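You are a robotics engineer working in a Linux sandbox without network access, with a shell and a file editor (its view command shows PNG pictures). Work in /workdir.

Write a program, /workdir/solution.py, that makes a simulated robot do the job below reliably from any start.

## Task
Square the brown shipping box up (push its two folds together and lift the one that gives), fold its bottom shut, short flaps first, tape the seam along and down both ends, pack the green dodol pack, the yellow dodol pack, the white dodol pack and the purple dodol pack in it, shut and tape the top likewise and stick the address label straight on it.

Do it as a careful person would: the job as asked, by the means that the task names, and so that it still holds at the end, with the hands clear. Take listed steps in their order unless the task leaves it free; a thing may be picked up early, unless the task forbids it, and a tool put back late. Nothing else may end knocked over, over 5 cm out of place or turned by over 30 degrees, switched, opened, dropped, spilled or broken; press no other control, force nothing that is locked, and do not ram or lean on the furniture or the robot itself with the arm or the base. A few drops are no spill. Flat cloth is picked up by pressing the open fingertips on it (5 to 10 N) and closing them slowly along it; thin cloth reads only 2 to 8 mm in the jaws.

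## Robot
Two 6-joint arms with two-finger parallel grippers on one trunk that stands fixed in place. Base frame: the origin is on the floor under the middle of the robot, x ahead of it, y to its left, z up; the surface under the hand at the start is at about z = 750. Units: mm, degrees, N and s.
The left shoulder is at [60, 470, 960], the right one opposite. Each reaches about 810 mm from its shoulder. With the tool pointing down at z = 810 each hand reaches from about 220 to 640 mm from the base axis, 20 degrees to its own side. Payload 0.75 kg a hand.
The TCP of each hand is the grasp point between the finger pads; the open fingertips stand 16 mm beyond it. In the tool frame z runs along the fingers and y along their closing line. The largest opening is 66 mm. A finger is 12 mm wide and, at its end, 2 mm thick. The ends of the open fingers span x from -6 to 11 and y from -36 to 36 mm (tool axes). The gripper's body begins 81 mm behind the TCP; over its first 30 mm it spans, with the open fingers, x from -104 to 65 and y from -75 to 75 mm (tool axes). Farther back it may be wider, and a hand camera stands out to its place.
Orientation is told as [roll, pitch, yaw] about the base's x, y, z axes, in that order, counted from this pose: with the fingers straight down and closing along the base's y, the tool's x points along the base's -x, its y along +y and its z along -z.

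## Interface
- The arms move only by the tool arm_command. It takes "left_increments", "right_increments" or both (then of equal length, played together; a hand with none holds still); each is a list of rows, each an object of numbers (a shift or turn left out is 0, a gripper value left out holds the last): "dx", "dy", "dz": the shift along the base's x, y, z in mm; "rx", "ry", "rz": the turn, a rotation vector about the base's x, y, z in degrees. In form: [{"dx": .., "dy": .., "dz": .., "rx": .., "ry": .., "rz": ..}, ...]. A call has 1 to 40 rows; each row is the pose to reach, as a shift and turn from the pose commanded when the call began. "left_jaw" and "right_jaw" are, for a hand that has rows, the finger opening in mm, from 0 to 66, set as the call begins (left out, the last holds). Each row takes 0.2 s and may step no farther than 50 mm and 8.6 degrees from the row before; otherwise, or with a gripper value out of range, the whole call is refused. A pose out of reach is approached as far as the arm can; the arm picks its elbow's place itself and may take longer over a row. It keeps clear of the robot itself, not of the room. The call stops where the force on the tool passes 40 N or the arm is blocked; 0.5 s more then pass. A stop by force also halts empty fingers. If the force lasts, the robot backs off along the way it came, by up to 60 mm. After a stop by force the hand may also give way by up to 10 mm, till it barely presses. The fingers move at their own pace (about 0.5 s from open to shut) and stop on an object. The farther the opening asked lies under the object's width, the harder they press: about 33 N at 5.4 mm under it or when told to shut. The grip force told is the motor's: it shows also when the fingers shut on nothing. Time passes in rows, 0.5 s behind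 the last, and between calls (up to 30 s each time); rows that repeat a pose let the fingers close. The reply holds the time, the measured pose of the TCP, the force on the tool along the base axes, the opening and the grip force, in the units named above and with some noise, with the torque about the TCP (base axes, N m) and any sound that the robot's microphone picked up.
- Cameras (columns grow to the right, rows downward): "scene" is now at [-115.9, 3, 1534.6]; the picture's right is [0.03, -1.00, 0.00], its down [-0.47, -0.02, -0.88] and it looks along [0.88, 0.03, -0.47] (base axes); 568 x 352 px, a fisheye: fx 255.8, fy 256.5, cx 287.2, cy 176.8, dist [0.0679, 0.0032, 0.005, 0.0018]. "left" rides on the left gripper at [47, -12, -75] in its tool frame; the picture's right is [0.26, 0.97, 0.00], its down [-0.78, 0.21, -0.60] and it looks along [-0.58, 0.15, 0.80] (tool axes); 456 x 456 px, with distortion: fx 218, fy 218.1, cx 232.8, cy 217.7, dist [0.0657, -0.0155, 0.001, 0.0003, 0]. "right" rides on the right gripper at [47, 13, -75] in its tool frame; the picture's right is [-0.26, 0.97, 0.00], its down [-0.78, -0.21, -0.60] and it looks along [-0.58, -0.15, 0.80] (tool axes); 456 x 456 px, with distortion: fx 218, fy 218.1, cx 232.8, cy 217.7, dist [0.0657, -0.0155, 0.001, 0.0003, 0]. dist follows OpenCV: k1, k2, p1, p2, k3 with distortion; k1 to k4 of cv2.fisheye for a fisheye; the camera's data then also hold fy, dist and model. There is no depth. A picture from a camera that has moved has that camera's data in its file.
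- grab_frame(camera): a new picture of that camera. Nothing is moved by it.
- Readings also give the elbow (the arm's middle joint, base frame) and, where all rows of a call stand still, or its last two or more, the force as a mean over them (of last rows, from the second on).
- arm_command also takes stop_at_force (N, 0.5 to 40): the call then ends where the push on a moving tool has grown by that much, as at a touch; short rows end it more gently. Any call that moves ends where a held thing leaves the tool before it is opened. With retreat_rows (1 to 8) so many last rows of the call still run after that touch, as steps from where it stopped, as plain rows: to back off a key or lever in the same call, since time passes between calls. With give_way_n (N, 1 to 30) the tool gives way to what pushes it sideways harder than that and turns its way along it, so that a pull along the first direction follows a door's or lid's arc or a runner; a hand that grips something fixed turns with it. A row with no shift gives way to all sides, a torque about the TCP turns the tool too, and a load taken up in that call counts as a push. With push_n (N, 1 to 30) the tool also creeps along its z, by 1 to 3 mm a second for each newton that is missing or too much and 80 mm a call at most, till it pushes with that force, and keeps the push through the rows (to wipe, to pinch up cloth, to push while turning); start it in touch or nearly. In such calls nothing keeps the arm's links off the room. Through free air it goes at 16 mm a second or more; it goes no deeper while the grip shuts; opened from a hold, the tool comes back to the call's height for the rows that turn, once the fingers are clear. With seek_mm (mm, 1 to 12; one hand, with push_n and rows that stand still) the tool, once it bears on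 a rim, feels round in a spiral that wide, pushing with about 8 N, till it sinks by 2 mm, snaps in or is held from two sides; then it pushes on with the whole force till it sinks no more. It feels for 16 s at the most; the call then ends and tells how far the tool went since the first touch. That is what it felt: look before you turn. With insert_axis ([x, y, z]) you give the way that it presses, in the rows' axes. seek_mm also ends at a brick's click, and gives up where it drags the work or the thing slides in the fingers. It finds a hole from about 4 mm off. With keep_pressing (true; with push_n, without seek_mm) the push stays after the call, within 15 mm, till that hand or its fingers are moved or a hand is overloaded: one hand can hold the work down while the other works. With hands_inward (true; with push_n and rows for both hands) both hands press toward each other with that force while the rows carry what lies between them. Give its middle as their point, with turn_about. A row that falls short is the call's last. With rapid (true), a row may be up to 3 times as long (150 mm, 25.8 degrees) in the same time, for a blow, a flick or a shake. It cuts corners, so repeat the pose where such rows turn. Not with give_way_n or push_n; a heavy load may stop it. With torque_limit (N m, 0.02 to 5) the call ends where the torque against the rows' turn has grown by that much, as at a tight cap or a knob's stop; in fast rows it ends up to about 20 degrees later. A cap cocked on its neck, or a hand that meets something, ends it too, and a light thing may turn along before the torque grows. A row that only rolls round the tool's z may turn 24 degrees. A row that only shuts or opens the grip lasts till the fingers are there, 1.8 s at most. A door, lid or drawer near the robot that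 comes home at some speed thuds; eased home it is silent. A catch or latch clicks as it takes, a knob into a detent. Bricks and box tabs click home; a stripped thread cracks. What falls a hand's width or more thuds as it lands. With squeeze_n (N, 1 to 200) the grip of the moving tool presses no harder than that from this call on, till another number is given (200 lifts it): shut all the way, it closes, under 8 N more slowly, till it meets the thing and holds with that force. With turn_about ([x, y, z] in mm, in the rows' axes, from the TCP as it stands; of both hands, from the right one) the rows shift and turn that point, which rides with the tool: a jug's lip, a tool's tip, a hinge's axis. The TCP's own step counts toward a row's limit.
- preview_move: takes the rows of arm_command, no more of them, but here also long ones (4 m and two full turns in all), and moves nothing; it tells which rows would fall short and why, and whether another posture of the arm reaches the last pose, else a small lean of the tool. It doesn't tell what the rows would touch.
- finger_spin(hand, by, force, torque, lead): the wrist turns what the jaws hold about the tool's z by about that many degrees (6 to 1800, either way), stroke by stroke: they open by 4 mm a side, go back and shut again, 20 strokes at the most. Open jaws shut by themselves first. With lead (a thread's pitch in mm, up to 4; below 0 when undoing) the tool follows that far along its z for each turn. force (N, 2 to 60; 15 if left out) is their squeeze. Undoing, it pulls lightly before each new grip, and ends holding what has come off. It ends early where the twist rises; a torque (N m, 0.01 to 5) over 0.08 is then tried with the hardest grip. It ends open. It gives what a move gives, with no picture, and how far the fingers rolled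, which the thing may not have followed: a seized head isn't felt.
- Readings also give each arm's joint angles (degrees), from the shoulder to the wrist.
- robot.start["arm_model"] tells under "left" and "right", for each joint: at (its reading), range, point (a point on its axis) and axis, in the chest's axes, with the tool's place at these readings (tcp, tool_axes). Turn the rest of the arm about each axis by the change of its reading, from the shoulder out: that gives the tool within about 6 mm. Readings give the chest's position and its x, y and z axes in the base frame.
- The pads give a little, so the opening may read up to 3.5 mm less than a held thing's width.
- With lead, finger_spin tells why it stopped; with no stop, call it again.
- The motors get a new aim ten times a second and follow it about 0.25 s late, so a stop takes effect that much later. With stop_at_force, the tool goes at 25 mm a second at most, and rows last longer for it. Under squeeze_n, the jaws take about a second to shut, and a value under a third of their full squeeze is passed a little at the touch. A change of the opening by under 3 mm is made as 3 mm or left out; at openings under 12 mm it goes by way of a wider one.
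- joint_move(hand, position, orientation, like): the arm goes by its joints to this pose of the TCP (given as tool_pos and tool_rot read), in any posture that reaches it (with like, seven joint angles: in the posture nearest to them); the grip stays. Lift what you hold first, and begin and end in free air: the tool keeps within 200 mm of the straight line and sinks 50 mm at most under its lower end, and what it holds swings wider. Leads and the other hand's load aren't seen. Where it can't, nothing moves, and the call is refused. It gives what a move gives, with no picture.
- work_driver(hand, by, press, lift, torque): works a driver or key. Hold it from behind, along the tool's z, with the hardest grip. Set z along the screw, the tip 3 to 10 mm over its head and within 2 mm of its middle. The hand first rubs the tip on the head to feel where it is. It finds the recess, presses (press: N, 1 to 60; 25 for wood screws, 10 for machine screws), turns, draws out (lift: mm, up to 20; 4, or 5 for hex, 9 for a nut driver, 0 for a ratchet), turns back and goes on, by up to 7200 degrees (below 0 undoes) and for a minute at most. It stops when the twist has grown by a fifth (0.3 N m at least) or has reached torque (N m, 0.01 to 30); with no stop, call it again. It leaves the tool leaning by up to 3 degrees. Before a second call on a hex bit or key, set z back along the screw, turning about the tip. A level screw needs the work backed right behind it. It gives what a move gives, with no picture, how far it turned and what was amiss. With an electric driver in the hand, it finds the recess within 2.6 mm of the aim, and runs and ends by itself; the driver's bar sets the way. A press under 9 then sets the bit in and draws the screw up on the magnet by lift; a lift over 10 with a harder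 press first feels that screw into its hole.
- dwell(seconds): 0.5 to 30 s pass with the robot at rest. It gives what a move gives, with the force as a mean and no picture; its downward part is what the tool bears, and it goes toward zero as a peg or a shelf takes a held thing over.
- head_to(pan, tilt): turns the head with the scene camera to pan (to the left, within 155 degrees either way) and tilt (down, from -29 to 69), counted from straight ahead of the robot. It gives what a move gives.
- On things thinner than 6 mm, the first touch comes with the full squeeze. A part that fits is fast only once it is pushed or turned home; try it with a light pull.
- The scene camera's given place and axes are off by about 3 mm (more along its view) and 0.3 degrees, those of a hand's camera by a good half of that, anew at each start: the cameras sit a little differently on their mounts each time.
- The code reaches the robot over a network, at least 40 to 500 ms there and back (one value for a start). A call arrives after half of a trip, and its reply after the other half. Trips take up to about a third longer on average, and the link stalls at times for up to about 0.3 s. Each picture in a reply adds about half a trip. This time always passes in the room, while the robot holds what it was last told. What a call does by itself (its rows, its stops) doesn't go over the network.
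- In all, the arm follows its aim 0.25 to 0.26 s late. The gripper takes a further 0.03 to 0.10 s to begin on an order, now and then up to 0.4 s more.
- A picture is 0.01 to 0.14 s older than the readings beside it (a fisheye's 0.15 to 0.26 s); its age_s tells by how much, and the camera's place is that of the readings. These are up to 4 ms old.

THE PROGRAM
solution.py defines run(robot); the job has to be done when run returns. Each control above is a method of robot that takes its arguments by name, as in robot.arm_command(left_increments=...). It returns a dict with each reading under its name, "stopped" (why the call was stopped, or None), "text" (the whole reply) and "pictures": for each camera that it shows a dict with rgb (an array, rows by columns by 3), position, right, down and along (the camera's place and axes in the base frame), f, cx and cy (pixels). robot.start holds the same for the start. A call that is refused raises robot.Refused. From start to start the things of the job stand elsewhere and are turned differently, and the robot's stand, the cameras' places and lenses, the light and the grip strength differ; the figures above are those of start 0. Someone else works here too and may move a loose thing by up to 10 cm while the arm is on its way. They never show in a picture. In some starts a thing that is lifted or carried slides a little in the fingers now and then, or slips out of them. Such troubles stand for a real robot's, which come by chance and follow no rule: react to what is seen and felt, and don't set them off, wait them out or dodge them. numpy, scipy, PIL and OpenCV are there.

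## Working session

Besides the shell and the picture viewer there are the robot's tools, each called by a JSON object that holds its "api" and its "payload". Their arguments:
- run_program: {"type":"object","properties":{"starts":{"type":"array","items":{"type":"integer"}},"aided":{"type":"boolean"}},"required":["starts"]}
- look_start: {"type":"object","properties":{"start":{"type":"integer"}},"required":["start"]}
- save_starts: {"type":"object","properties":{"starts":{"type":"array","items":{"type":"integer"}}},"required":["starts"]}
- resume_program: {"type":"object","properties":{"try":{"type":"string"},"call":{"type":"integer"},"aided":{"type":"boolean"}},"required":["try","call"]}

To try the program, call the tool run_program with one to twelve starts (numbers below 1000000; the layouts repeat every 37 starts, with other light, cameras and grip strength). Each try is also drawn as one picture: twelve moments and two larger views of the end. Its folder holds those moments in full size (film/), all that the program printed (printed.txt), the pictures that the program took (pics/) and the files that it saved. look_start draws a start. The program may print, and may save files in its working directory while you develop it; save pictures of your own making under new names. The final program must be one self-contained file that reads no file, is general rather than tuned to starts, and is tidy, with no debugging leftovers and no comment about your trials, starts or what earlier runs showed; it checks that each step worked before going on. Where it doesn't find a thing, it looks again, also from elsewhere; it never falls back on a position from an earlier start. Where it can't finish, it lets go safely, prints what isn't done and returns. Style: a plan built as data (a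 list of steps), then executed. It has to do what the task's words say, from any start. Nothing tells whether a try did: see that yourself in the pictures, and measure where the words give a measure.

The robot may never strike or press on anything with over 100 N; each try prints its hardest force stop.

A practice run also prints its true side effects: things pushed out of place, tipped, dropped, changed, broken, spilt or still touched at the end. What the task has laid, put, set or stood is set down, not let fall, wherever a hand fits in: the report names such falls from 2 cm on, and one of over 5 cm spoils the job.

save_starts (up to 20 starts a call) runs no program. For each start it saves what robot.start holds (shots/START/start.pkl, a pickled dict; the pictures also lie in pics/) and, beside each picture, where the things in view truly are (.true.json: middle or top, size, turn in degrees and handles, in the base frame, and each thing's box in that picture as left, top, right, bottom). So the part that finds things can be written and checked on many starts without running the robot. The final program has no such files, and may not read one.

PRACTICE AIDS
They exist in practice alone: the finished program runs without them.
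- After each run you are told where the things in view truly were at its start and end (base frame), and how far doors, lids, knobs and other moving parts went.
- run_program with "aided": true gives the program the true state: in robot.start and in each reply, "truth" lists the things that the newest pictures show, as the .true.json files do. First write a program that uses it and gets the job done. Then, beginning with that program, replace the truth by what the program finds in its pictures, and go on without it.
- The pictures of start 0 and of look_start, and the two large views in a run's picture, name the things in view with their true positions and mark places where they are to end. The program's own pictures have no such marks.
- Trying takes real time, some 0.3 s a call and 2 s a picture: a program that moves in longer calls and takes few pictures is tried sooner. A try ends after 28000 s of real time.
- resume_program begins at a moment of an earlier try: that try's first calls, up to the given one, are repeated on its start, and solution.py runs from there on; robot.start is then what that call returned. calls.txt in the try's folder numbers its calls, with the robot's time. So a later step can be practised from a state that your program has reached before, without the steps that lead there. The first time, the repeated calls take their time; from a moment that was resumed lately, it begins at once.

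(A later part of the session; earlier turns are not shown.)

```bash
cd /workdir; cat prog/30_arms.py prog/40_view.py
```

```text
# ---------------------------------------------------------------- moving soft arms accurately

SAG = vec(1.0, 0.19, 0.10, 0.7, 0.4, 1.5)
FRICTION = vec(0.19, 0.62, 0.25, 0.24, 0.33, 0.30)
FRICTION_PER_LOAD = vec(0, 0.07, 0.11, 0, 0, 0)
ROW_KEYS = ("dx", "dy", "dz", "rx", "ry", "rz")
REST, WORKING = vec(-10, -15, 85, 0, 95, 0), vec(35, 20, 85, 0, 75, 35)
NO_LOAD = (0.0, np.zeros(3))
WIDE_OPEN = 66.0


class Arm(Chain):
    """One arm: its calibration, what it holds, what it was last told and the joint angles it truly has."""

    def __init__(self, hand, reply):
        super().__init__(hand)
        self.nominal, self.offsets, self.mount = Chain(hand), np.zeros(6), np.eye(4)
        self.load, self.held = NO_LOAD, None
        self.push, self.tip = np.zeros(3), TIP
        self.heading, self.bias = np.zeros(6), np.zeros((2, 6))
        self.read(reply)
        self.told, self.aim_q = self.read_T, self.q

    def read(self, reply):
        R = Rotation.from_euler("xyz", reply[self.hand + "_tool_rot"], degrees=True).as_matrix()
        self.read_T = pose(R @ TOOL_DOWN, reply[self.hand + "_tool_pos"])
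        self.read_q = self.solve_reading(self.read_T, np.delete(np.array(reply[self.hand + "_joint angles"], float), 2))
        self.opening = reply[self.hand + "_gripper_width"]

    def solve_reading(self, T, joints):
        q = self.nominal.nearest(T, joints)
        return q if q is not None and np.abs(q - joints).max() < 1.5 else joints

    def adjust(self, offsets, shift, mount):
        """Sets the calibration. The readings are about right in the middle of the work space, but for `shift`."""
        self.aim_q = self.aim_q + offsets - self.offsets
        self.offsets, self.mount = offsets, mount
        drift = self.nominal.tool(WORKING + offsets)[:3, 3] - self.nominal.tool(WORKING)[:3, 3]
        self.shoulder = self.nominal.shoulder - drift + shift

    @property
    def q(self):
        return self.read_q + self.offsets

    @property
    def T(self):
        return self.tool(self.q)

    @property
    def aim(self):
        return self.tool(self.aim_q)

    def solids(self, q=None):
        T, elbow, wrist = self.forward(self.q if q is None else q)
        return hand_solids(self.opening).at(T) + link(elbow, wrist, 32) + link(self.shoulder, elbow, 36)

    def points(self):
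        """Points of the hand and of what it holds, in the tool's frame."""
        return np.r_[hand_points(self.opening), self.held.points() if self.held else np.zeros((0, 3))]

    def order(self, q, push):
        """The pose to tell the robot so that the joints come to rest at q, sag and friction allowed for."""
        self.heading = np.clip(self.heading + 2.5 * (q - self.aim_q), -1, 1)
        self.aim_q, self.push = q, push
        torques = self.torques(q, self.load, push, self.tip)
        told = q - self.offsets - SAG * torques + self.heading * (FRICTION + FRICTION_PER_LOAD * np.abs(torques))
        told += (self.bias[0] * (1 - self.heading) + self.bias[1] * (1 + self.heading)) / 2
        return self.nominal.tool(np.clip(told, JOINT_LOW - (0, 0, 3, 0, 0, 0) + 0.5, JOINT_HIGH - 0.5))

    def ways_out(self, q, obstacles, margin):
        """Straight moves from a posture into free air that come no nearer to anything; the shortest first."""
        T, points = self.tool(q), self.points()
        nearest = self.clearance([q], points, obstacles)
        found = [[]] if nearest >= margin else []
        home = unit((self.shoulder - T[:3, 3]) * (1, 1, 0))
        for back, up, homeward in ((0, 50, 0), (50, 0, 0), (0, 0, 60), (40, 60, 0), (0, 120, 0), (110, 0, 0),
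                                   (0, 100, 70), (0, 200, 0), (0, 180, 140)):
            course = self.follow(along([T, shifted(backed(T, back), UP * up + home * homeward)], 15), q)
            if (course and self.clearance(course[-1:], points, obstacles) >= margin
                    and self.clearance(course, points, obstacles) >= min(nearest, margin) - 2):
                found.append(course)
        return found

    def free_course(self, goal, obstacles, margin):
        """Joint angles that lead to a posture clear of the obstacles, or None."""
        start, points, rng = self.aim_q, self.points(), np.random.default_rng(0)
        outs, ins = self.ways_out(start, obstacles, margin), self.ways_out(goal, obstacles, margin)
        pairs = sorted(itertools.product(range(len(outs)), range(len(ins))), key=sum)
        tries = [(i, j, None) for i, j in pairs[:12]] + [(i, j, REST) for i, j in pairs[:6]]
        tries += [(i, j, None) for i, j in pairs[12:]]
        tries += [(*pairs[rng.integers(len(pairs))], (start + goal) / 2 + rng.normal((-10, -15, 0, 0, 0, 0), 25))
                  for _ in range(150 if pairs else 0)]
        for i, j, via in tries:
            if via is not None and joint_margin(via) < 3:
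                continue
            stops = [([start] + outs[i])[-1]] + ([] if via is None else [via]) + [([goal] + ins[j])[-1]]
            middle = [q for a, b in zip(stops, stops[1:]) for q in joint_line(a, b)]
            if self.clearance(middle[1::2] + middle[::2], points, obstacles, margin - 1) >= margin - 1:
                return outs[i] + middle + ([goal] + ins[j])[-2::-1]
        return None


def joint_line(a, b):
    """Closely spaced joint angles from one posture to another."""
    turn = np.abs(b - a)
    steps = max(turn @ vec(11, 10, 8, 3.5, 3.5, 1.5) / 45, turn[3:].sum() / 9, 1)
    return list(np.linspace(a, b, math.ceil(steps) + 1)[1:])


class Body:
    """Both arms, moved in true coordinates."""

    def __init__(self, robot):
        self.robot, self.reply = robot, robot.start
        self.arms = {hand: Arm(hand, robot.start) for hand in SIDE}
        self.sounds = []

    def __getitem__(self, hand):
        return self.arms[hand]

    def call(self, name, **arguments):
        try:
            self.reply = getattr(self.robot, name)(**arguments)
        except self.robot.Refused as refusal:
            raise Failed(f"the robot refused a move: {refusal}") from None
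        for arm in self.arms.values():
            arm.read(self.reply)
        self.sounds += [line for line in self.reply["text"].split("\n") if "heard" in line]
        return self.reply["stopped"]

    def wait(self, seconds):
        self.call("dwell", seconds=seconds)

    def send(self, told, jaws=None, **options):
        """Plays told poses. After a stop the arms take their place as their aim, and the move counts as failed."""
        rows = spaced({h: self[h].told for h in told}, told, 48, 8.3)
        for k in range(0, len(next(iter(rows.values()))), 40):
            arguments = dict(options, **{h + "_jaw": float(opening) for h, opening in (jaws or {}).items()})
            for hand, places in rows.items():
                A, poses = self[hand].told, [T for T, _ in places[k:k + 40]]
                arguments[hand + "_increments"] = [
                    dict(zip(ROW_KEYS, map(float, np.r_[B[:3, 3] - A[:3, 3], rotvec(B[:3, :3] @ A[:3, :3].T)])))
                    for B in poses]
                self[hand].told = poses[-1]
            stopped = self.call("arm_command", **arguments)
            if stopped:
                for hand in rows:
                    self.swing(hand, self[hand].q)
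                raise Failed(f"a move was stopped: {stopped}")

    def go(self, paths, jaws=None, step=36.0, turn=7.0, hold=0, **options):
        """Moves one or both hands along straight lines through the given places."""
        rows = spaced({h: (self[h].aim, self[h].push) for h in paths}, paths, step, turn)
        rows = {h: places + places[-1:] * hold for h, places in rows.items()}
        solved = {h: self[h].follow([T for T, _ in places], self[h].aim_q, 1) for h, places in rows.items()}
        for hand, course in solved.items():
            if course is None:
                raise Failed(f"the {hand} hand cannot follow a path to {rows[hand][-1][0][:3, 3].round()}")
        self.send({h: [self[h].order(q, push) for q, (_, push) in zip(solved[h], rows[h])] for h in rows},
                  jaws, **options)

    def move(self, hand, *places, jaw=None, **options):
        self.go({hand: list(places)}, None if jaw is None else {hand: jaw}, **options)

    def grip(self, hand, opening, squeeze=200):
        self.send({hand: [self[hand].told] * 2}, {hand: opening}, squeeze_n=squeeze)
        return self[hand].opening

    def swing(self, hand, q):
        """Goes by the joints; this also makes the told pose known exactly."""
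        arm = self[hand]
        arm.aim_q = arm.q
        arm.told = arm.order(q, np.zeros(3))
        angles = Rotation.from_matrix(arm.told[:3, :3] @ TOOL_DOWN).as_euler("xyz", degrees=True)
        return self.call("joint_move", hand=hand, position=arm.told[:3, 3].tolist(), orientation=angles.tolist(),
                         like=np.insert(q, 2, 0).tolist())

    def travel(self, hand, goal, obstacles):
        """Takes a hand through free air to a posture."""
        arm, other = self[hand], self[OTHER[hand]]
        obstacles = obstacles + other.solids().grown(8) + (other.held.at(other.T) if other.held else NOTHING)
        for margin in (25, 12):
            course = arm.free_course(goal, obstacles, margin)
            if course:
                break
        else:
            raise Failed(f"no free way for the {hand} hand to {arm.tool(goal)[:3, 3].round()}")
        # Rows cannot lead through a straight wrist, so that part goes by the joints, a few steps at a time.
        straight = [min(abs(a[4]), abs(b[4])) < 9 or a[4] * b[4] < 0 for a, b in zip([arm.aim_q] + course, course)]
        for by_joints, part in itertools.groupby(zip(straight, course), key=lambda pair: pair[0]):
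            part = [q for _, q in part]
            if not by_joints:
                self.send({hand: [arm.order(q, np.zeros(3)) for q in part]})
            elif any(self.swing(hand, q) for q in part[::-4][::-1]):
                self.swing(hand, arm.q)
                raise Failed(f"the {hand} hand was stopped on its way")
        self.settle(hand)

    def settle(self, *hands):
        """After a move in free air: learns from what error remains, for the moves to come."""
        for hand in hands:
            arm = self[hand]
            if gap(arm.T, arm.aim)[0] > 14 or np.abs(arm.aim_q - arm.q).max() > 25:
                self.swing(hand, arm.q)
                raise Failed(f"the {hand} hand did not get to its place")
            arm.bias += 0.5 * np.clip(arm.aim_q - arm.q, -0.5, 0.5) * [arm.heading < -0.8, arm.heading > 0.8]


# ---------------------------------------------------------------- pictures

BENCH_RGB = vec(95, 135, 168)
# Hue, its tolerance, and the ranges of saturation and brightness, once the bench's blue is made BENCH_RGB.
COLOURS = {"bench": (-127, 35, (0.2, 9), (25, 999)), "card": (60, 28, (0.1, 0.85), (35, 999)),
           "tape": (58, 18, (0.3, 9), (20, 999)), "red": (26, 18, (0.35, 9), (25, 999)),
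           "green": (148, 40, (0.25, 9), (25, 999)), "yellow": (86, 17, (0.26, 9), (45, 999)),
           "purple": (-56, 35, (0.25, 9), (25, 999)), "white": (0, 999, (-9, 0.26), (135, 999)),
           "slate": (0, 999, (-9, 0.27), (-99, 128)), "black": (0, 999, (-9, 0.3), (-99, 85))}


def between(values, low, high, soft):
    return np.clip(np.minimum(values - low, high - values) / soft + 0.5, 0, 1)


def sample(image, pixels):
    """The image's values between its pixels."""
    flat = np.clip(pixels, -9, 9999).reshape(-1, 2).astype(np.float32)
    grid = np.resize(flat, (len(flat) // 1000 + 1, 1000, 2))
    values = cv2.remap(image, grid[..., 0], grid[..., 1], cv2.INTER_LINEAR, borderMode=cv2.BORDER_REPLICATE)
    return values.reshape((-1,) + image.shape[2:])[:len(flat)].reshape(pixels.shape[:-1] + image.shape[2:])


class View:
    """A picture with the lens and the pose (camera to base) it was taken with."""

    def __init__(self, picture, gains=np.ones(3)):
        axes = np.column_stack([picture["right"], picture["down"], picture["along"]])
        self.T = pose(Rotation.from_matrix(axes).as_matrix(), picture["position"])
        self.f, self.c = vec(picture["f"], picture["fy"]), vec(picture["cx"], picture["cy"])
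        self.dist, self.fisheye = np.asarray(picture["dist"], float), picture["model"] == "fisheye"
        rgb = cv2.GaussianBlur(np.asarray(picture["rgb"], np.float32), (0, 0), 0.6)
        blue = rgb[(rgb[..., 2] > 1.35 * rgb[..., 0]) & (rgb[..., 1] > 1.15 * rgb[..., 0]) & (rgb[..., 2] > 60)]
        self.gains = BENCH_RGB / np.median(blue, 0) if len(blue) > 6000 else gains
        self.rgb = rgb * self.gains.astype(np.float32)
        # What is overexposed has no colour of its own.
        burnt = np.clip((rgb.min(-1, keepdims=True) - 215) / 30, 0, 1)
        r, g, b = np.moveaxis(self.rgb * (1 - burnt) + 255 * burnt, -1, 0)
        self.brightness = (r + g + b) / 3
        self.hue = np.degrees(np.arctan2((r + g) / 2 - b, r - g))
        self.saturation = np.hypot((r + g) / 2 - b, r - g) / (self.brightness + 15)
        self.hidden = np.zeros(r.shape, np.float32)
        self.maps = {}

    @property
    def eye(self):
        return self.T[:3, 3]

    def likeness(self, colour):
        """For each pixel, from 0 to 1: does it have this colour?"""
        if colour not in self.maps:
            hue, tolerance, saturation, brightness = COLOURS[colour]
            self.maps[colour] = (between(wrap(self.hue - hue), -tolerance, tolerance, 12)
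                                 * between(self.saturation, *saturation, 0.12)
                                 * between(self.brightness, *brightness, 30))
        return self.maps[colour]

    def project(self, points):
        """Where points show; far outside the picture if they are behind the camera."""
        x, y, z = np.moveaxis(apply(inv(self.T), points), -1, 0)
        k = self.dist
        if self.fisheye:
            r = np.hypot(x, y) + 1e-9
            t = np.arctan2(r, z)
            s = t * (1 + k[0] * t ** 2 + k[1] * t ** 4 + k[2] * t ** 6 + k[3] * t ** 8) / r
            u, v = x * s, y * s
        else:
            x, y = x / np.maximum(z, 1e-3), y / np.maximum(z, 1e-3)
            r2 = np.minimum(x * x + y * y, 3.0)
            s = 1 + k[0] * r2 + k[1] * r2 ** 2 + k[4] * r2 ** 3
            u = x * s + 2 * k[2] * x * y + k[3] * (r2 + 2 * x * x)
            v = y * s + k[2] * (r2 + 2 * y * y) + 2 * k[3] * x * y
        return np.stack([u, v], -1) * self.f + self.c

    def rays(self, pixels):
        """Unit directions, in the base frame, that these pixels look along."""
        K = np.array([[self.f[0], 0, self.c[0]], [0, self.f[1], self.c[1]], [0, 0, 1]])
        undistort = cv2.fisheye.undistortPoints if self.fisheye else cv2.undistortPoints
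        xy = undistort(np.reshape(pixels, (-1, 1, 2)).astype(float), K, self.dist).reshape(-1, 2)
        d = np.c_[xy, np.ones(len(xy))] @ self.T[:3, :3].T
        return d / np.linalg.norm(d, axis=1, keepdims=True)

    def shows(self, pixels, border=3):
        """Whether these pixels are in the picture and free of the robot."""
        size = np.array(self.hidden.shape[::-1])
        return ((pixels >= border) & (pixels < size - 1 - border)).all(-1) & (sample(self.hidden, pixels) < 0.5)

    def covered(self, solids):
        """A coarse mask of the part of the picture that these solids cover."""
        rows, columns = self.hidden.shape
        grid = np.stack(np.meshgrid(np.arange(1.5, columns, 4), np.arange(1.5, rows, 4)), -1)
        mask = np.isfinite(solids.hits(self.eye, self.rays(grid))).any(1).reshape(grid.shape[:2])
        return cv2.resize(mask.astype(np.float32), (columns, rows), interpolation=cv2.INTER_LINEAR)


def camera_pose(arm, eye, target, roll):
    """The tool pose whose camera stands at `eye` and has `target` in the part of its picture free of the fingers."""
    z = unit(target - eye)
    y = unit(cross(z, cross(unit(target - arm.shoulder + 150 * UP), z) + 0.3 * cross(UP, z)))
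    R = np.column_stack([cross(y, z), y, z]) @ rot(UP, roll) @ rot(X, -20)
    return pose(R, eye) @ inv(CAMERA_IN_TOOL[arm.hand])


# ---------------------------------------------------------------- finding known shapes in pictures

def search(view, solids, middle, radius, yaws, known):
    """Level poses near `middle` in which a thing explains the picture's colours, with their scores, the best first.

    `known` masks what other things cover.
    """
    points = solids.points(40)
    height, size = points[:, 2].mean(), np.linalg.norm(points - UP * points[:, 2].mean(), axis=1).max()
    pitch = max(2.5, size / 32, radius / 140)

    def grid(half):
        steps = np.arange(-math.ceil(half / pitch), math.ceil(half / pitch) + 1) * pitch
        return np.stack(np.meshgrid(middle[0] + steps, middle[1] + steps, BENCH_Z + height, indexing="ij"), -1)[:, :, 0]

    plane, patch = grid(radius + 1.5 * size), grid(1.5 * size)
    pixels = view.project(plane)
    free = view.shows(pixels) * (1 - sample(known, pixels))
    colours = [colour for colour in dict.fromkeys(solids.colours) if colour in COLOURS]
    maps = {c: ((sample(view.likeness(c), pixels) - 0.35) * free).astype(np.float32) for c in colours + ["bench"]}
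    scores = []
    for yaw in yaws:
        depth = solids.at(level(*middle[:2], BENCH_Z, yaw)).hits(view.eye, (patch - view.eye).reshape(-1, 3))
        seen = np.where(np.isfinite(depth.min(1)), np.array(solids.colours)[depth.argmin(1)], "")
        seen = seen.reshape(patch.shape[:2])
        inside = (seen != "").astype(np.float32)
        ring = cv2.dilate(inside, np.ones((7, 7))) - inside
        inside, ring = inside / inside.sum(), ring / ring.sum()
        scores.append(cv2.filter2D(maps["bench"], -1, 0.4 * ring - inside) + sum(
            cv2.filter2D(maps[c], -1, inside * (seen == c) - 0.6 * ring / len(colours)) for c in colours))
    score, turn = np.max(scores, 0), np.argmax(scores, 0)
    allowed = (np.linalg.norm(plane[..., :2] - middle[:2], axis=-1) <= radius) & (np.abs(plane[..., 0] - 490) < 270)
    found = []
    while allowed.any() and len(found) < 5:
        best = np.unravel_index(np.argmax(np.where(allowed, score, -9)), score.shape)
        found.append((score[best], level(*plane[best][:2], BENCH_Z, yaws[turn[best]])))
        allowed &= np.linalg.norm(plane - plane[best], axis=-1) > size
    return found


def edge_samples(solids, view):
    """Places along all edges, a few pixels apart: which solid, where on it, and the way the edge runs."""
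    index, local, run = [], [], []
    for i, size in enumerate(solids.sizes):
        pitch = max(2.0, norm(solids.middles[i] - view.eye) / view.f[0] * (2.0 if view.fisheye else 6.0))
        lines = [(axis, np.insert(signs, axis, 0.0)) for axis in range(3)
                 for signs in itertools.product((-1.0, 1.0), repeat=2)]
        if solids.rounds[i]:
            eye = (view.eye - solids.middles[i]) @ solids.axes[i]
            grazing = [atan(eye[1], eye[0]) + s * acos(size[0] / math.hypot(eye[0], eye[1])) for s in (-1, 1)]
            lines = [(2, vec(cos(a), sin(a), 0)) for a in grazing]
            a = np.linspace(0, 2 * math.pi, math.ceil(2 * math.pi * size[0] / pitch), endpoint=False)
            for end in (-1, 1):
                local.append(np.c_[np.cos(a), np.sin(a), np.full(len(a), end)])
                run.append(np.c_[-np.sin(a), np.cos(a), 0 * a])
        for axis, centre in lines:
            count = int(2 * size[axis] / pitch)
            local.append(centre + np.outer((np.arange(count) + 0.5) / max(count, 1) * 2 - 1, np.eye(3)[axis]))
            run.append(np.tile(np.eye(3)[axis], (count, 1)))
        index += [i] * (sum(map(len, local)) - len(index))
    return np.array(index), np.concatenate(local), np.einsum("nij,nj->ni", solids.axes[index], np.concatenate(run))


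def outline(view, solids, others):
    """The edge samples at which the picture should change colour, their outward normals and both colours."""
    index, local, run = edge_samples(solids, view)
    points = solids.place(index, local)
    pixels = view.project(points)
    normals = (view.project(points + run) - pixels) @ ((0, -1), (1, 0))
    normals /= np.linalg.norm(normals, axis=1, keepdims=True) + 1e-9
    keep = view.shows(pixels + 3 * normals) & view.shows(pixels - 3 * normals)
    index, local, points, pixels, normals = (a[keep] for a in (index, local, points, pixels, normals))
    if not len(index):
        return index, local, pixels, normals, index, index
    scene = solids + others
    names = np.array(scene.colours + ["other"])
    depth = scene.hits(view.eye, view.rays(pixels + normals * vec(-2.5, -0.2, 0, 0.2, 2.5)[:, None, None]))
    depth = np.c_[depth, np.full(len(depth), 1e6)].reshape(5, len(index), -1)
    first = names[depth.argmin(-1)]
    own = np.array(solids.colours)[index]
    keep = ((first[0] == first[1]) & (first[3] == first[4]) & ((first[1] == own) != (first[3] == own))
            & (depth[2].min(-1) > np.linalg.norm(points - view.eye, axis=1) - 3))
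    flipped = first[3] == own
    normals[flipped] *= -1
    return tuple(a[keep] for a in (index, local, pixels, normals, own, np.where(flipped, first[1], first[3])))


def match_edges(view, pixels, normals, inner, outer, reach):
    """How far along each normal the expected change of colour lies, and how clear it is (0 where there is none)."""
    steps = np.arange(-reach - 3, reach + 3.1, 0.5)
    lines = pixels[:, None] + normals[:, None] * steps[:, None]
    rgb = sample(view.rgb, lines)
    slope = np.linalg.norm(rgb[:, 2:] - rgb[:, :-2], axis=-1)[:, 4:-4]
    inside, outside = np.zeros(lines.shape[:2]), np.zeros(lines.shape[:2])
    for own, beyond in set(zip(inner, outer)):
        if own in COLOURS and (beyond in COLOURS or beyond == "other"):
            rows = (inner == own) & (outer == beyond)
            inside[rows] = sample(view.likeness(own), lines[rows])
            outside[rows] = 0.5 - inside[rows] / 2 if beyond == "other" else sample(view.likeness(beyond), lines[rows])
            if beyond == "bench":
                inside[rows] = np.maximum(inside[rows], 0.4 - outside[rows])
    fit = (inside[:, :-12] + inside[:, 2:-10]) * (outside[:, 10:-2] + outside[:, 12:]) / 4 * view.shows(lines[:, 6:-6])
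    before, at, after = slope[:, :-2], slope[:, 1:-1], slope[:, 2:]
    clarity = fit * (at >= before) * (at > after) * at / (at + 12) * (at > 5)
    rows, best = np.arange(len(pixels)), (clarity * (1 - 0.4 * np.abs(steps[6:-6]) / reach)).argmax(1)
    peak = (before - after)[rows, best] / np.minimum((before - 2 * at + after)[rows, best], -1e-6) / 4
    return steps[6:-6][best] + np.clip(peak, -0.25, 0.25), clarity[rows, best]


def fit_edges(views, model, guess, spread, others, reaches=(6, 3, 1.5), cameras=None, first=None):
    """Fits the numbers of `model` to the pictures; `cameras` may set the views' poses from them too.

    Gives the numbers and, for each view, how many edge samples it should show and how many of them fit.
    """
    numbers, spread = np.array(guess if first is None else first, float), np.array(spread, float)

    def build(numbers):
        if cameras:
            cameras(numbers)
        return model(numbers)

    for reach in reaches:
        solids, matches = build(numbers), []
        for view in views:
            index, local, pixels, normals, inner, outer = outline(view, solids, others)
            shift, clarity = match_edges(view, pixels, normals, inner, outer, reach)
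            telling = np.isin(inner, list(COLOURS)) & np.isin(outer, list(COLOURS))
            matches.append((view, index, local, pixels + normals * shift[:, None], normals, clarity, telling))

        def misses(numbers):
            solids = build(numbers)
            return [((view.project(solids.place(index, local)) - target) * normals).sum(1)
                    for view, index, local, target, normals, _, _ in matches]

        clarity = np.concatenate([match[5] for match in matches])
        miss = np.concatenate(misses(numbers))
        slopes = np.array([np.concatenate(misses(numbers + 0.05 * e)) - miss for e in np.eye(len(numbers))]).T / 0.05
        change = np.zeros(len(numbers))
        for scale in np.geomspace(reach, max(0.4, reach / 4), 6):
            weights = 4 * clarity * (clarity > 0.08) / (1 + ((miss + slopes @ change) / scale) ** 2) ** 1.5
            change = -np.linalg.solve(slopes.T * weights @ slopes + np.diag(spread ** -2.0),
                                      slopes.T @ (weights * miss) + (numbers - guess) / spread ** 2)
        numbers = numbers + change
    return numbers, np.array([(match[6].sum(), ((np.abs(miss) < 1) & (match[5] > 0.08) & match[6]).sum())
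                              for match, miss in zip(matches, misses(numbers))])


def slid(T, numbers):
    """A pose turned about the upright and shifted on the bench."""
    return pose(rot(UP, numbers[2]) @ T[:3, :3], T[:3, 3] + (numbers[0], numbers[1], 0))


def locate(views, solids, middle, radius, yaws, others):
    """Where on the bench a thing shows in the first view, refined in all of them; None if it does not show."""
    view, found = views[0], []
    known, rough = view.covered(others), []
    for score, T in search(view, solids, middle, radius, yaws, known):
        rough += search(view, solids, T[:3, 3], 25, yaw_of(T) + np.arange(-12, 13, 3), known)[:1] if score > 0.2 else []
    for score, T in rough:
        numbers, counts = fit_edges(views, lambda p: solids.at(slid(T, p)), np.zeros(3), (10, 10, 10), others + BENCH,
                                    (3, 2, 1.5) if view.fisheye else (9, 4, 2))
        expected, fitting = counts.sum(0)
        if score > 0.35 and fitting >= max(12, 0.45 * expected):
            found.append((score + fitting / expected, slid(T, numbers)))
    return max(found, key=lambda pair: pair[0])[1] if found else None
```

```bash
cd /workdir; cat prog/50_world.py prog/60_paths.py
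```

```text
# ---------------------------------------------------------------- what the robot knows of the bench

BENCH_MIDDLE, BENCH_RADIUS, BENCH_DEPTH = vec(490, -150, BENCH_Z), 560.0, 460.0
HEAD = {"pan": -12, "tilt": 52}
YAWS = dict({colour: np.arange(0, 180, 15) for colour in PACK_COLOURS},
            feeder=np.arange(-60, 61, 12), gun=np.arange(-180, 180, 12))


class World(Body):
    """The robot with its cameras, and where it last saw the things."""

    def __init__(self, robot):
        super().__init__(robot)
        start = {camera: View(picture) for camera, picture in robot.start["pictures"].items()}
        self.gains = {camera: view.gains for camera, view in start.items()}
        self.in_tool = {hand: inv(self[hand].read_T) @ start[hand].T for hand in SIDE}
        self.head_mount = np.eye(4)
        self.box, self.places, self.shapes = None, {}, dict(SHAPES)
        self.near_edge, self.left_edge, self.room = None, None, BENCH + STAND

    def look(self, camera):
        view = View(self.robot.grab_frame(camera=camera)["pictures"][camera], self.gains[camera])
        self.gains[camera], view.camera, view.given = view.gains, camera, view.T
        if camera in SIDE:
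            view.read_q = self[camera].solve_reading(view.given @ inv(self.in_tool[camera]), self[camera].read_q)
        self.place_camera(view)
        view.hidden = (view.covered(self["left"].solids() + self["right"].solids()) > 0.1).astype(np.float32)
        return view

    def place_camera(self, view):
        if view.camera in SIDE:
            arm = self[view.camera]
            view.T = arm.tool(view.read_q + arm.offsets) @ self.in_tool[arm.hand] @ arm.mount
        else:
            view.T = view.given @ self.head_mount

    def things(self, *but):
        """The solids of all things that stand on the bench, but for the named ones."""
        solids = self.box.solids() if self.box and "box" not in but else NOTHING
        for name, place in self.places.items():
            if name not in but:
                solids = solids + self.shapes[name].at(place)
        return solids

    def go_to(self, hand, goal):
        self.travel(hand, goal, self.things() + self.room)

    def rest(self, *hands):
        for hand in hands:
            if np.abs(self[hand].aim_q - REST).max() > 5:
                self.go_to(hand, REST)

    def viewpoint(self, hand, target, distance):
        """The nearest posture from which a hand's camera looks down on a point."""
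        arm, found = self[hand], []
        home, obstacles = arm.shoulder - target, self.things() + self.room + self[OTHER[hand]].solids()
        for tilt, aside, roll in itertools.product((25, 40, 55), (0, -50, 50), (0, 60, -60, 120, -120, 180)):
            eye = target + lean(atan(home[1], home[0]) + aside, 180 - tilt) * distance
            for q in arm.postures(camera_pose(arm, eye, target, roll)):
                if joint_margin(q) > 6 and arm.clearance([q], arm.points(), obstacles) > 26:
                    found.append((tilt + np.abs(q - arm.q).sum() / 8, q))
        if not found:
            raise Failed(f"the {hand} camera cannot get a view of {target.round()}")
        return min(found, key=lambda pair: pair[0])[1]

    def viewings(self, near, views):
        """The given pictures; then one with the free arms out of the way; then one from a hand."""
        yield views or [self.look("scene")]
        free = [hand for hand in SIDE if not self[hand].push.any()]
        self.rest(*free)
        yield [self.look("scene")]
        for hand in sorted(free, key=lambda h: norm(self[h].shoulder - near))[:1]:
            self.go_to(hand, self.viewpoint(hand, near, 380))
            yield [self.look(hand)]

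    def seek(self, name, shape, last, yaws, views):
        """Finds a thing, first near its last place, then anywhere on the bench."""
        near = BENCH_MIDDLE if last is None else last[:3, 3]
        regions = [(near, BENCH_RADIUS if last is None else 130)]
        for views in self.viewings(near, views):
            for middle, radius in regions:
                place = locate(views, shape, middle, radius, yaws, self.things(name))
                if place is not None:
                    return place
            regions = regions[:1] + [(BENCH_MIDDLE, BENCH_RADIUS)]
        raise Failed(f"cannot find the {name}")

    def find(self, name, *views):
        self.places[name] = self.seek(name, self.shapes[name], self.places.get(name), YAWS[name], views)
        return self.places[name]

    def find_box(self, *views):
        """Finds the box in the stance and shape that it is taken to have, turned about as it was."""
        yaws = yaw_of(self.box.place) + np.arange(-45, 46, 9)
        self.box.place = self.seek("box", self.box.shape(), self.box.place, yaws, views)
        return self.box

    def find_bench(self, view):
        xs, ys = np.arange(180.0, 700, 2), np.arange(-500.0, 600, 2)
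        plane = np.stack(np.meshgrid(xs, ys, BENCH_Z, indexing="ij"), -1)[:, :, 0]
        blue = sample(view.likeness("bench"), view.project(plane)) > 0.5
        if blue.mean() < 0.1:
            raise Failed("cannot see the bench")
        self.near_edge, self.left_edge = xs[blue.mean(1) > 0.25].min(), ys[blue.mean(0) > 0.2].max()
        self.room = BENCH + STAND + block("wall", (self.near_edge + BENCH_DEPTH, -1500, 700), (1200, 900, 1100))


def survey(world):
    """Takes the arms out of the way and finds all things."""
    world.call("head_to", **HEAD)
    for hand in SIDE:
        world.swing(hand, world[hand].q)
        world.travel(hand, REST, world.room + block("unknown", (220, -900, 700), (800, 600, 840)))
    view = world.look("scene")
    world.find_bench(view)
    box = Box("lying", None, square=2.0)
    world.box = box.but(place=world.seek("box", box.shape(), None, np.arange(-135, -44, 9), [view]))
    for name in ("feeder", "gun", "green", "purple", "yellow", "white"):
        world.find(name, view)


def calibration_postures(world, arm, count):
    """Postures as unlike each other as can be from which a hand's camera sees the flat box."""
    rng, found, target = np.random.default_rng(1), [], world.box.place[:3, 3]
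    obstacles, points = world.things() + world.room, hand_points(WIDE_OPEN)
    for _ in range(1500):
        eye = rng.uniform((200, -120, 950), (600, 420, 1200)) * (1, SIDE[arm.hand], 1)
        if 290 < norm(eye - target) < 600 and unit(eye - target)[2] > 0.5:
            found += [q for q in arm.postures(camera_pose(arm, eye, target, rng.uniform(-180, 180)))[:1]
                      if joint_margin(q) > 8 and q[4] > 20 and abs(q[3]) < 110
                      and arm.clearance([q], points, obstacles) > 55]
    chosen = found[:1]
    while 0 < len(chosen) < count:
        chosen.append(max(found, key=lambda q: min(norm((q - c) * (2, 2, 2, 1, 1.5, 0.5)) for c in chosen)))
    return sorted(chosen, key=lambda q: q[5])


def fit_calibration(world, views):
    """Fits the arms' errors, the cameras' mounts and the things' places to the outlines in all pictures."""
    shapes = [world.box.shape()] + [world.shapes[name] for name in world.places]
    places = [world.box.place] + list(world.places.values())
    arm_spread = [1, 1, 1, 1.5, 1.5, 1.5] + [2.5] * 3 + [0.17, 0.17, 0.17, 1.7, 1.7, 3.5]
    spread = np.r_[0.3, 0.3, 0.3, 3, 3, 6, arm_spread * 2, [10, 10, 2] * len(places)]

    def cameras(numbers):
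        world.head_mount = small_move(numbers[:6])
        for arm, own in zip(world.arms.values(), numbers[6:36].reshape(2, -1)):
            arm.adjust(own[:6], own[6:9], small_move(own[9:]))
        for view in views:
            world.place_camera(view)

    def moved(numbers):
        return [slid(place, own) for place, own in zip(places, numbers[36:].reshape(-1, 3))]

    def model(numbers):
        return sum((shape.at(place) for shape, place in zip(shapes, moved(numbers))), NOTHING)

    numbers, _ = fit_edges(views, lambda p: shapes[0].at(moved(p)[0]), np.zeros(39), spread[:39],
                           world.things("box") + BENCH, (40, 20, 10, 5), cameras)
    numbers, counts = fit_edges(views, model, np.zeros(len(spread)), spread, BENCH, (6, 3, 1.5), cameras,
                                np.r_[numbers, np.tile(numbers[36:], len(places) - 1)])
    world.box.place, *others = moved(numbers)
    world.places = dict(zip(world.places, others))
    return counts[:, 1] / np.maximum(counts[:, 0], 1)


def calibrate(world):
    """Measures how far the arms and cameras truly lie from their readings."""
    world.rest(*SIDE)
    views = [world.look("scene")]
    world.find_box(*views)
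    for hand in SIDE:
        for q in calibration_postures(world, world[hand], 8):
            world.go_to(hand, q)
            views.append(world.look(hand))
        world.rest(hand)
    views.append(world.look("scene"))
    fits = fit_calibration(world, views)
    if np.sort(fits)[2] < 0.5 or min(fits[0], fits[-1]) < 0.6:
        raise Failed("the pictures of the flat box do not agree")
    world.find_bench(views[-1])


# ---------------------------------------------------------------- the hands' paths
# A path is a dict of named legs, each a list of places. Where there is a choice, a list of paths is given.

def whole(path):
    return [place for leg in path.values() for place in leg]


def sliding(box, goal):
    """Two fingertips press on the box and draw it over the bench."""
    spot = vec(-120, 0, 10) if box.stance == "lying" else vec(0, -20, box.lid[2, 3] - BENCH_Z)
    push = 3 * unit(apply(goal, spot) - apply(box.place, spot) + 1e-6) - 11 * UP
    paths = []
    for turn in (0, 90, 180, 270):
        hold = touching(rot(UP, turn) @ TOOL_DOWN, spot, TIP)
        start, end = box.place @ hold, goal @ hold
        paths.append(dict(come=[raised(start, 45), raised(start, 6)], press=[(start, push * UP)],
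                          draw=[(blend(start, end, 0.1), push), (end, push)], leave=[end, raised(end, 45)]))
    return paths


def squaring(box, goal, hand):
    """The hands push the two folds together and lift them, well past square, as the creases spring back."""
    def at(angle, tip, squeeze, share=1.0, lift=0.0):
        half = (LENGTH * cos(tip) + WIDTH * cos(angle - tip)) / 2
        left, right = vec(-half, 0, 4.5 + LENGTH * sin(tip)), vec(half, 0, 6 + WIDTH * sin(angle - tip))
        slack = unit(right - left) * (min(angle / 23, 3) - squeeze)
        if hand == "left":
            R = tool_axes(lean(0, np.interp(angle, (0, 70, 112, 140), (30, 45, 45, 35))), -X)
            T = touching(R, left - slack, (3, -3, 12))
        else:
            R = tool_axes(lean(180, np.interp(angle, (0, 70, 112, 140), (10, -3, -3, 25))), -Y)
            T = touching(R, right + slack, (12, 0, 12))
        return raised(blend(box.place, goal, share) @ T, lift)

    start = box.square
    return dict(come=[at(start, 0, -12, 0, 60), at(start, 0, -12, 0, 15)], grip=[at(start, 0, -12, 0), at(start, 0, 8, 0)],
                lift=[at(start + t * (112 - start), 25 * t, 8, t) for t in np.linspace(0, 1, 13)[1:]],
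                overbend=[at(124, 38, 8), at(136, 50, 8)],
                ease=[at(124, 38, 8), at(112, 25, 8), at(100, 12, 4), at(92, 4, 0)],
                leave=[at(92, 2, -25), at(92, 2, -50, lift=60)])


def standing_up(box, goal):
    """The upper bottom flap of the lying box is pinched, and the box swung up to stand on its top flaps."""
    half = HALF_HEIGHT[0] + FLAP

    def carried(pitch, share, lift):
        height = half * sin(pitch) + (WIDTH / 2 + BOARD) * cos(pitch) + lift
        return raised(blend(box.place, goal, share), height) @ pose(rot(X, -pitch))

    paths = []
    for slant, side in itertools.product((24, 10, 35), (1, -1)):
        hold = pose(tool_axes(lean(90 + slant, 90), side * UP),
                    (WIDTH / 2 * cos(box.square), 22 - half, WIDTH / 2 * sin(box.square) + BOARD / 2))
        grasp, end = box.middle @ inv(pose(box.frame[:3, :3])) @ hold, carried(90, 1, 0) @ hold
        paths.append(dict(come=[shifted(grasp, -55 * box.place[:3, 1])], grasp=[grasp], lift=[raised(grasp, 30)],
                          carry=[carried(90 * t, t, 30) @ hold for t in np.linspace(0, 1, 8)[1:]], put=[end],
                          leave=[raised(end, 55)]))
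    return paths


def on_flap(wall, angle, radius, sideways=0.0):
    """In the lid's frame: a point on the outside of an upper flap, and the direction that pushes the flap shut."""
    out = OUTWARD[wall]
    hinge = out * (WIDTH, LENGTH)[wall % 2] / 2 + UP * (HALF_HEIGHT[wall] - HALF_HEIGHT[0] - BOARD)
    face = out * cos(angle) + UP * sin(angle)
    return hinge + radius * (UP * cos(angle) - out * sin(angle)) + BOARD * face + sideways * (X, Y)[wall % 2], -face


def turning(box, goal):
    """A long flap of the standing box is pinched, and the box lifted a little and set down anew."""
    paths = []
    for wall, slant, side, half_turn in itertools.product((RIGHT, LEFT), (0, 20, -20), (1, -1), (0, 180)):
        point, inward = on_flap(wall, box.flaps[wall], FLAP - 16)
        down = cross(X, inward) * np.sign(cross(inward, X)[2])
        grasp = box.lid @ pose(tool_axes(down * cos(slant) + X * sin(slant), side * inward), point + inward * BOARD / 2)
        hold, end = inv(box.place) @ grasp, goal @ pose(rot(UP, half_turn))
        if abs(wrap(yaw_of(end) - yaw_of(box.place))) < 120:
            paths.append(dict(come=[raised(grasp, 60)], grasp=[grasp], lift=[raised(grasp, 20)],
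                              carry=[raised(blend(box.place, end, t) @ hold, 20) for t in (0.25, 0.5, 0.75, 1)],
                              put=[end @ hold], leave=[raised(end @ hold, 55)]))
    return paths


def folding(box, wall, angle, radius, tilt, force=0.0, off=0.0, sideways=0.0, camera_out=True):
    """Fingertips side by side push on a flap, leaning toward the box's middle by `tilt`."""
    point, inward = on_flap(wall, angle, radius, sideways)
    R = tool_axes(-OUTWARD[wall] * sin(tilt) - UP * cos(tilt), cross(OUTWARD[wall], UP) * (1 if camera_out else -1))
    return box.lid @ touching(R, point - inward * (off + 7.5 * abs(R[:, 0] @ inward)), TIP), box.lid[:3, :3] @ inward * force


def overbending(box, hand):
    """A short flap of the empty box is bent far in, so that it stays level afterwards."""
    wall = NEAR if hand == "left" else FAR

    def at(angle, force=0.0, off=0.0):
        tilt = np.interp(angle, (0, 70, 90, 130, 152), (50, 30, 25, 15, 10 if hand == "left" else 4))
        return folding(box, wall, angle, np.interp(angle, (0, 70, 150), (55, 54, 56)), tilt, force, off,
                       camera_out=hand == "left")

    start = min(box.flaps[wall], 70) - 5
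    return dict(come=[raised(at(start, off=25)[0], 50), at(start, off=25)],
                fold=[at(a, a / 45) for a in np.linspace(start, 153, 12)],
                leave=[at(130, off=3), at(110, off=6), at(85, off=10), raised(at(85, off=10)[0], 110)])


def long_flap(box, hand):
    """A long flap is pushed shut, from where it stands."""
    wall = LEFT if hand == "left" else RIGHT

    def at(angle, off=0.0):
        radius = np.interp(angle, (35, 80), (66 if box.stance == "upright" else 50, 55))
        sideways = np.interp(angle, (50, 90), (0 if box.stance == "upright" else -45, -45))
        return folding(box, wall, angle, radius, np.interp(angle, (0, 90), (60, 45)), max(angle, 0) * (off == 0) / 8.5,
                       off, sideways)

    start = min(box.flaps[wall], 60)
    return dict(come=[raised(at(start, 25)[0], 60), at(start, 25)], fold=[at(a) for a in np.linspace(start, 90, 9)])


def pressing(box, hand, point, tilt, turn=0.0, roll=0.0, finger=0, force=0.0):
    """Open fingertips press on the lid; `finger` is 1 to place the far one at the point, 0 for their middle."""
    s = SIDE[hand]
    R = rot(UP, turn) @ rot(Y, roll) @ tool_axes(lean(-90 * s, tilt), s * X)
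    return box.lid @ touching(R, point, (11, 34 * s * finger, 16)), -force * UP


def straddling(box, hand):
    """While the right hand holds its flap, the left one swings a finger over the seam and then holds both."""
    if hand == "right":
        return dict(hold=[pressing(box, hand, (-45, -38, 0), 55, force=11)],
                    leave=[pressing(box, hand, (-45, -38, 12), 55), pressing(box, hand, (-45, -80, 70), 55)])

    def at(tilt, turn, roll, force, height=0):
        return pressing(box, hand, (-11, 31, height), tilt, turn, roll, 1, force)

    return dict(swing=[at(45, 0, 8, 7), at(40, 30, 10, 7), at(35, 60, 10, 7)],
                hold=[at(35, 62, 0, 26 if box.stance == "upright" else 17)],
                leave=[at(35, 62, 0, 0), at(35, 62, 0, 0, 15), pressing(box, hand, (10, 90, 40), 50, 30)],
                steady=[pressing(box, hand, (45, 8, height), 50, 25, force=force)
                        for height, force in ((25, 0), (0, 0), (0, 20))],
                free=[pressing(box, hand, (45, 8, height), 50, 25) for height in (0, 30, 70)])


def shutting_short(box, hand):
    """The short flaps of the packed box: the right hand folds the far one, then holds both under its fingertips."""
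    if hand == "left":
        def near(angle, force=0.0, off=0.0):
            return folding(box, NEAR, angle, 55, 48, force, off, 25, camera_out=False)

        start = min(box.flaps[NEAR], 60)
        return dict(come=[raised(near(start, off=25)[0], 60), near(start, off=25)],
                    fold=[near(a, a / 15) for a in np.linspace(start, 100, 8)],
                    leave=[near(90, off=10), near(60, off=30), raised(near(0, off=25)[0], 60)])

    def far(angle, radius=58, force=0.0, off=0.0):
        point, inward = on_flap(FAR, angle, radius, -50)
        return (box.lid @ touching(tool_axes(-UP, X), point - inward * off, TIP + 33 * Y),
                box.lid[:3, :3] @ inward * force)

    start = min(box.flaps[FAR], 60)
    return dict(come=[raised(far(start, off=17)[0], 60), far(start, off=17)],
                fold=[far(a, force=a / 13) for a in np.linspace(start, 90, 8)], span=[far(90, 77, 10, -2.5)],
                press=[far(90, 77, 20, -11)], leave=[far(90, 77, off=7), far(90, 77, off=105)])


def flaring(box, hand):
    """The long flaps are bent outward from within, to make room for the hand."""
    s = SIDE[hand]

    def at(across, height):
        return box.lid @ touching(tool_axes(lean(-90 * s, 20), -s * X), (-45, s * across, height), (0, 0, 16))

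    return dict(come=[at(55, 115)], enter=[at(50, 95), at(50, 53)], bend=[at(80, 43), at(103, 29)],
                leave=[at(70, 67), at(80, 120)])


def flipping(box, landing, hand):
    """Two opposite corners are clasped between open fingers, and the box is rolled over about that diagonal."""
    s, corner = SIDE[hand], vec(LENGTH / 2 + BOARD, -WIDTH / 2 - BOARD, 0)
    diagonal, bearing = unit(corner), 45 - 90 * s

    def at(frame, pitch, off=0.0, force=0.0):
        inward = lean(bearing, 90)
        R = tool_axes(lean(bearing, 90 - pitch), cross(inward, UP))
        depth = WIDE_OPEN / 2 - off - 7.5 * abs(sin(pitch))
        return frame @ touching(R, inward * depth - s * corner, TIP), frame[:3, :3] @ diagonal * s * force

    def aloft(roll, height, yaw=-50):
        return level(398, -55, height, yaw) @ pose(rot(diagonal, roll))

    start = raised(box.middle, -17)
    end = raised(Box("upright", landing).middle, 18) @ pose(rot(X, 180))
    return dict(come=[at(raised(start, 90), 45, 55), at(start, 45, 55), at(start, 45, 12)],
                clasp=[at(start, 45), at(start, 45, force=9)], lift=[at(raised(start, 48), 45, force=9)],
                rise=[at(aloft(0, 960, -47), 45, force=9), at(aloft(0, 1010), 0, force=9)],
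                roll=[at(aloft(roll, 1010), 0, force=9) for roll in range(15, 181, 15)],
                lower=[at(raised(blend(aloft(180, end[2, 3]), end, 0.5), 100), -40, force=9),
                       at(raised(end, 20), -45, force=9)],
                put=[at(raised(end, -4), -45, force=9)],
                leave=[at(end, -45), at(end, -45, 50), at(raised(end, 120), -45, 60)])


# The gun's handle is gripped with the hand leaning toward the roll, so that the handle's end bears on the hand.
GUN_GRASP = pose(tool_axes(lean(0, 36), -Y), (-52, -18, 25))
GUN_LOAD = (0.4, vec(50, 0, 45))


def fetching_gun(place, box):
    """The gun is lifted, turned with its roller down and brought beside the box's far end."""
    ready = taping(box, inv(GUN_GRASP))["come"][0][0]
    paths = []
    for askew, way in itertools.product((0, 5, -5, 10, -10), (0, 360)):
        grasp = place @ pose(rot(UP, askew) @ GUN_GRASP[:3, :3], GUN_GRASP[:3, 3])
        first, last = yaw_of(place) + askew, yaw_of(box.place) - 90 + way
        hanging = [pose(tool_axes(-UP, rot(UP, first + t * (last - first)) @ -Y), (430, -500 + 60 * t, 1000 + 50 * t))
                   for t in np.linspace(0, 1, 7)]
        paths.append(dict(come=[raised(grasp, 75)], grasp=[grasp], lift=[raised(grasp, 25)],
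                          carry=[raised(grasp, 90)] + hanging + [raised(ready, 0)]))
    return paths


def taping(box, gun):
    """The roller goes up the far wall, along the seam and down the near wall; `gun` is its pose in the hand."""
    end, radius = LENGTH / 2 + BOARD, 10.0

    def at(x, z, tilt, push=(0, 0), y=0):
        R = rot(Y, -tilt) @ np.column_stack([-UP, X, -Y])
        return box.lid @ touching(R, (x, y, z), ROLLER) @ inv(gun), box.lid[:3, :3] @ vec(push[0], 0, push[1])

    wall, low = end + radius, -44 if box.stance == "upright" else -52
    return dict(come=[at(150, 40, 0, y=-130), at(150, -20, 0), at(145, low, 0)],
                up=[at(wall + 6, low, 0), at(wall, low, 0), at(wall, low, 0, (-3, 0)), at(wall, low, 0, (-3, 0)),
                    at(wall, -10, 0, (-3, 0)), at(wall, -2, 0, (-2, 0)), at(125, 8, 0), at(122, 20, 0), at(103, 20, 0)],
                begin=[at(103, radius, 0), at(103, radius, 0, (0, -8)), at(103, radius, 0, (0, -8)),
                       at(35, radius, 10, (0, -8))],
                along=[at(-40, radius, 36, (0, -9)), at(-80, radius, 46, (0, -9))],
                down=[at(-end, radius, 52, (0, -9))]
                + [at(-end - radius * sin(a), radius * cos(a), 55, (force * sin(a), -force * cos(a)))
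                   for a, force in ((30, 6), (60, 4), (90, 3))]
                + [at(-wall, -8, 57, (3.5, 0)), at(-wall, -56, 57, (3.5, 0))],
                cut=[at(-wall, -56, 45, (3, 0)), at(-wall - 2, -56, 35, (3, 0)), at(-150, -56, 35)],
                leave=[at(-160, 20, 20, y=-30), at(-160, 60, 20, y=-160)])


def pack_grasp(tilt, ahead):
    return pose(tool_axes(lean(0, tilt), Y), (ahead, 0, 30))


def taking_pack(place, grasps):
    """A pack is gripped across its width; the path ends with the grasp, in the pack's frame as it is then counted."""
    return [dict(come=[backed(T, 70)], grasp=[T], lift=[raised(T, 12)], held=[grasp])
            for grasp in grasps for half_turn in (0, 180) for T in [place @ pose(rot(UP, half_turn)) @ grasp]]


# Where the packs go in the box: along the seam, the layer, and how the hand leans and grips for that place.
SLOTS = dict(zip(PACK_COLOURS, ((58, 0, 25, -15), (-35, 0, 10, 15), (58, 1, 25, -15), (-35, 1, 10, 15))))


def slot_place(box, name):
    return box.middle @ pose(None, (SLOTS[name][0], 0, SLOTS[name][1] * PACK_SIZE[2] - HALF_HEIGHT[1] + 1.5))


def packing(box, name, grasp):
    """A held pack is lowered into its place between the flaps."""
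    end = slot_place(box, name) @ grasp
    over = box.lid @ pose(tool_axes(lean(0, 25), Y), (-35, 0, 130))
    way = [blend(over, end, 0.5)] if SLOTS[name][0] > 0 else [raised(end, box.lid[2, 3] + 60 - end[2, 3])]
    return dict(come=[over], enter=way + [backed(end, 12)], put=[raised(end, -2)], leave=[backed(end, 12)] + way + [over])


def label_hold(frame, tip, pitch, side):
    return frame @ touching(tool_axes(lean(0, 90 - pitch), side * UP), tip, TIP)


def labelling(feeder, box):
    """The label is pinched by its free end, peeled off and laid down far end first."""
    edge = feeder @ LABEL_ON_FEEDER @ pose(None, (-45, 0, 0))
    return [dict(come=[label_hold(edge, (-40, 0, 18), 20, side)], grasp=[label_hold(edge, (12, 0, 0), 20, side)],
                 peel=[label_hold(edge, (12, 0, 25), 10, side), label_hold(edge, (-10, 0, 90), 10, side)],
                 carry=[label_hold(box.lid, (-18, -25, height), 30, side) for height in (95, 60)],
                 lay=[label_hold(box.lid, (x, -25, height), pitch, side)
                      for x, height, pitch in ((-18, 44, 30), (-26, 28, 28), (-31, 14, 27), (-33, 5, 27))],
                 ease=[label_hold(box.lid, (-33, -25, 9), 27, side)],
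                 leave=[label_hold(box.lid, (-55, -25, 9), 27, side)],
                 away=[label_hold(box.lid, (-100, 0, 45), 27, side)]) for side in (1, -1)]


def dabbing(box, spots):
    """Two fingertips press the label down at these places along the seam."""
    def at(x, height, force=0.0):
        return box.lid @ touching(tool_axes(-UP, Y), (x, -25, height), TIP), -force * UP

    return dict(come=[at(spots[0], 60)],
                dab=[place for x in spots for place in (at(x, 10), at(x, 0), at(x, 0, 8), at(x, 0, 8), at(x, 10))])
```

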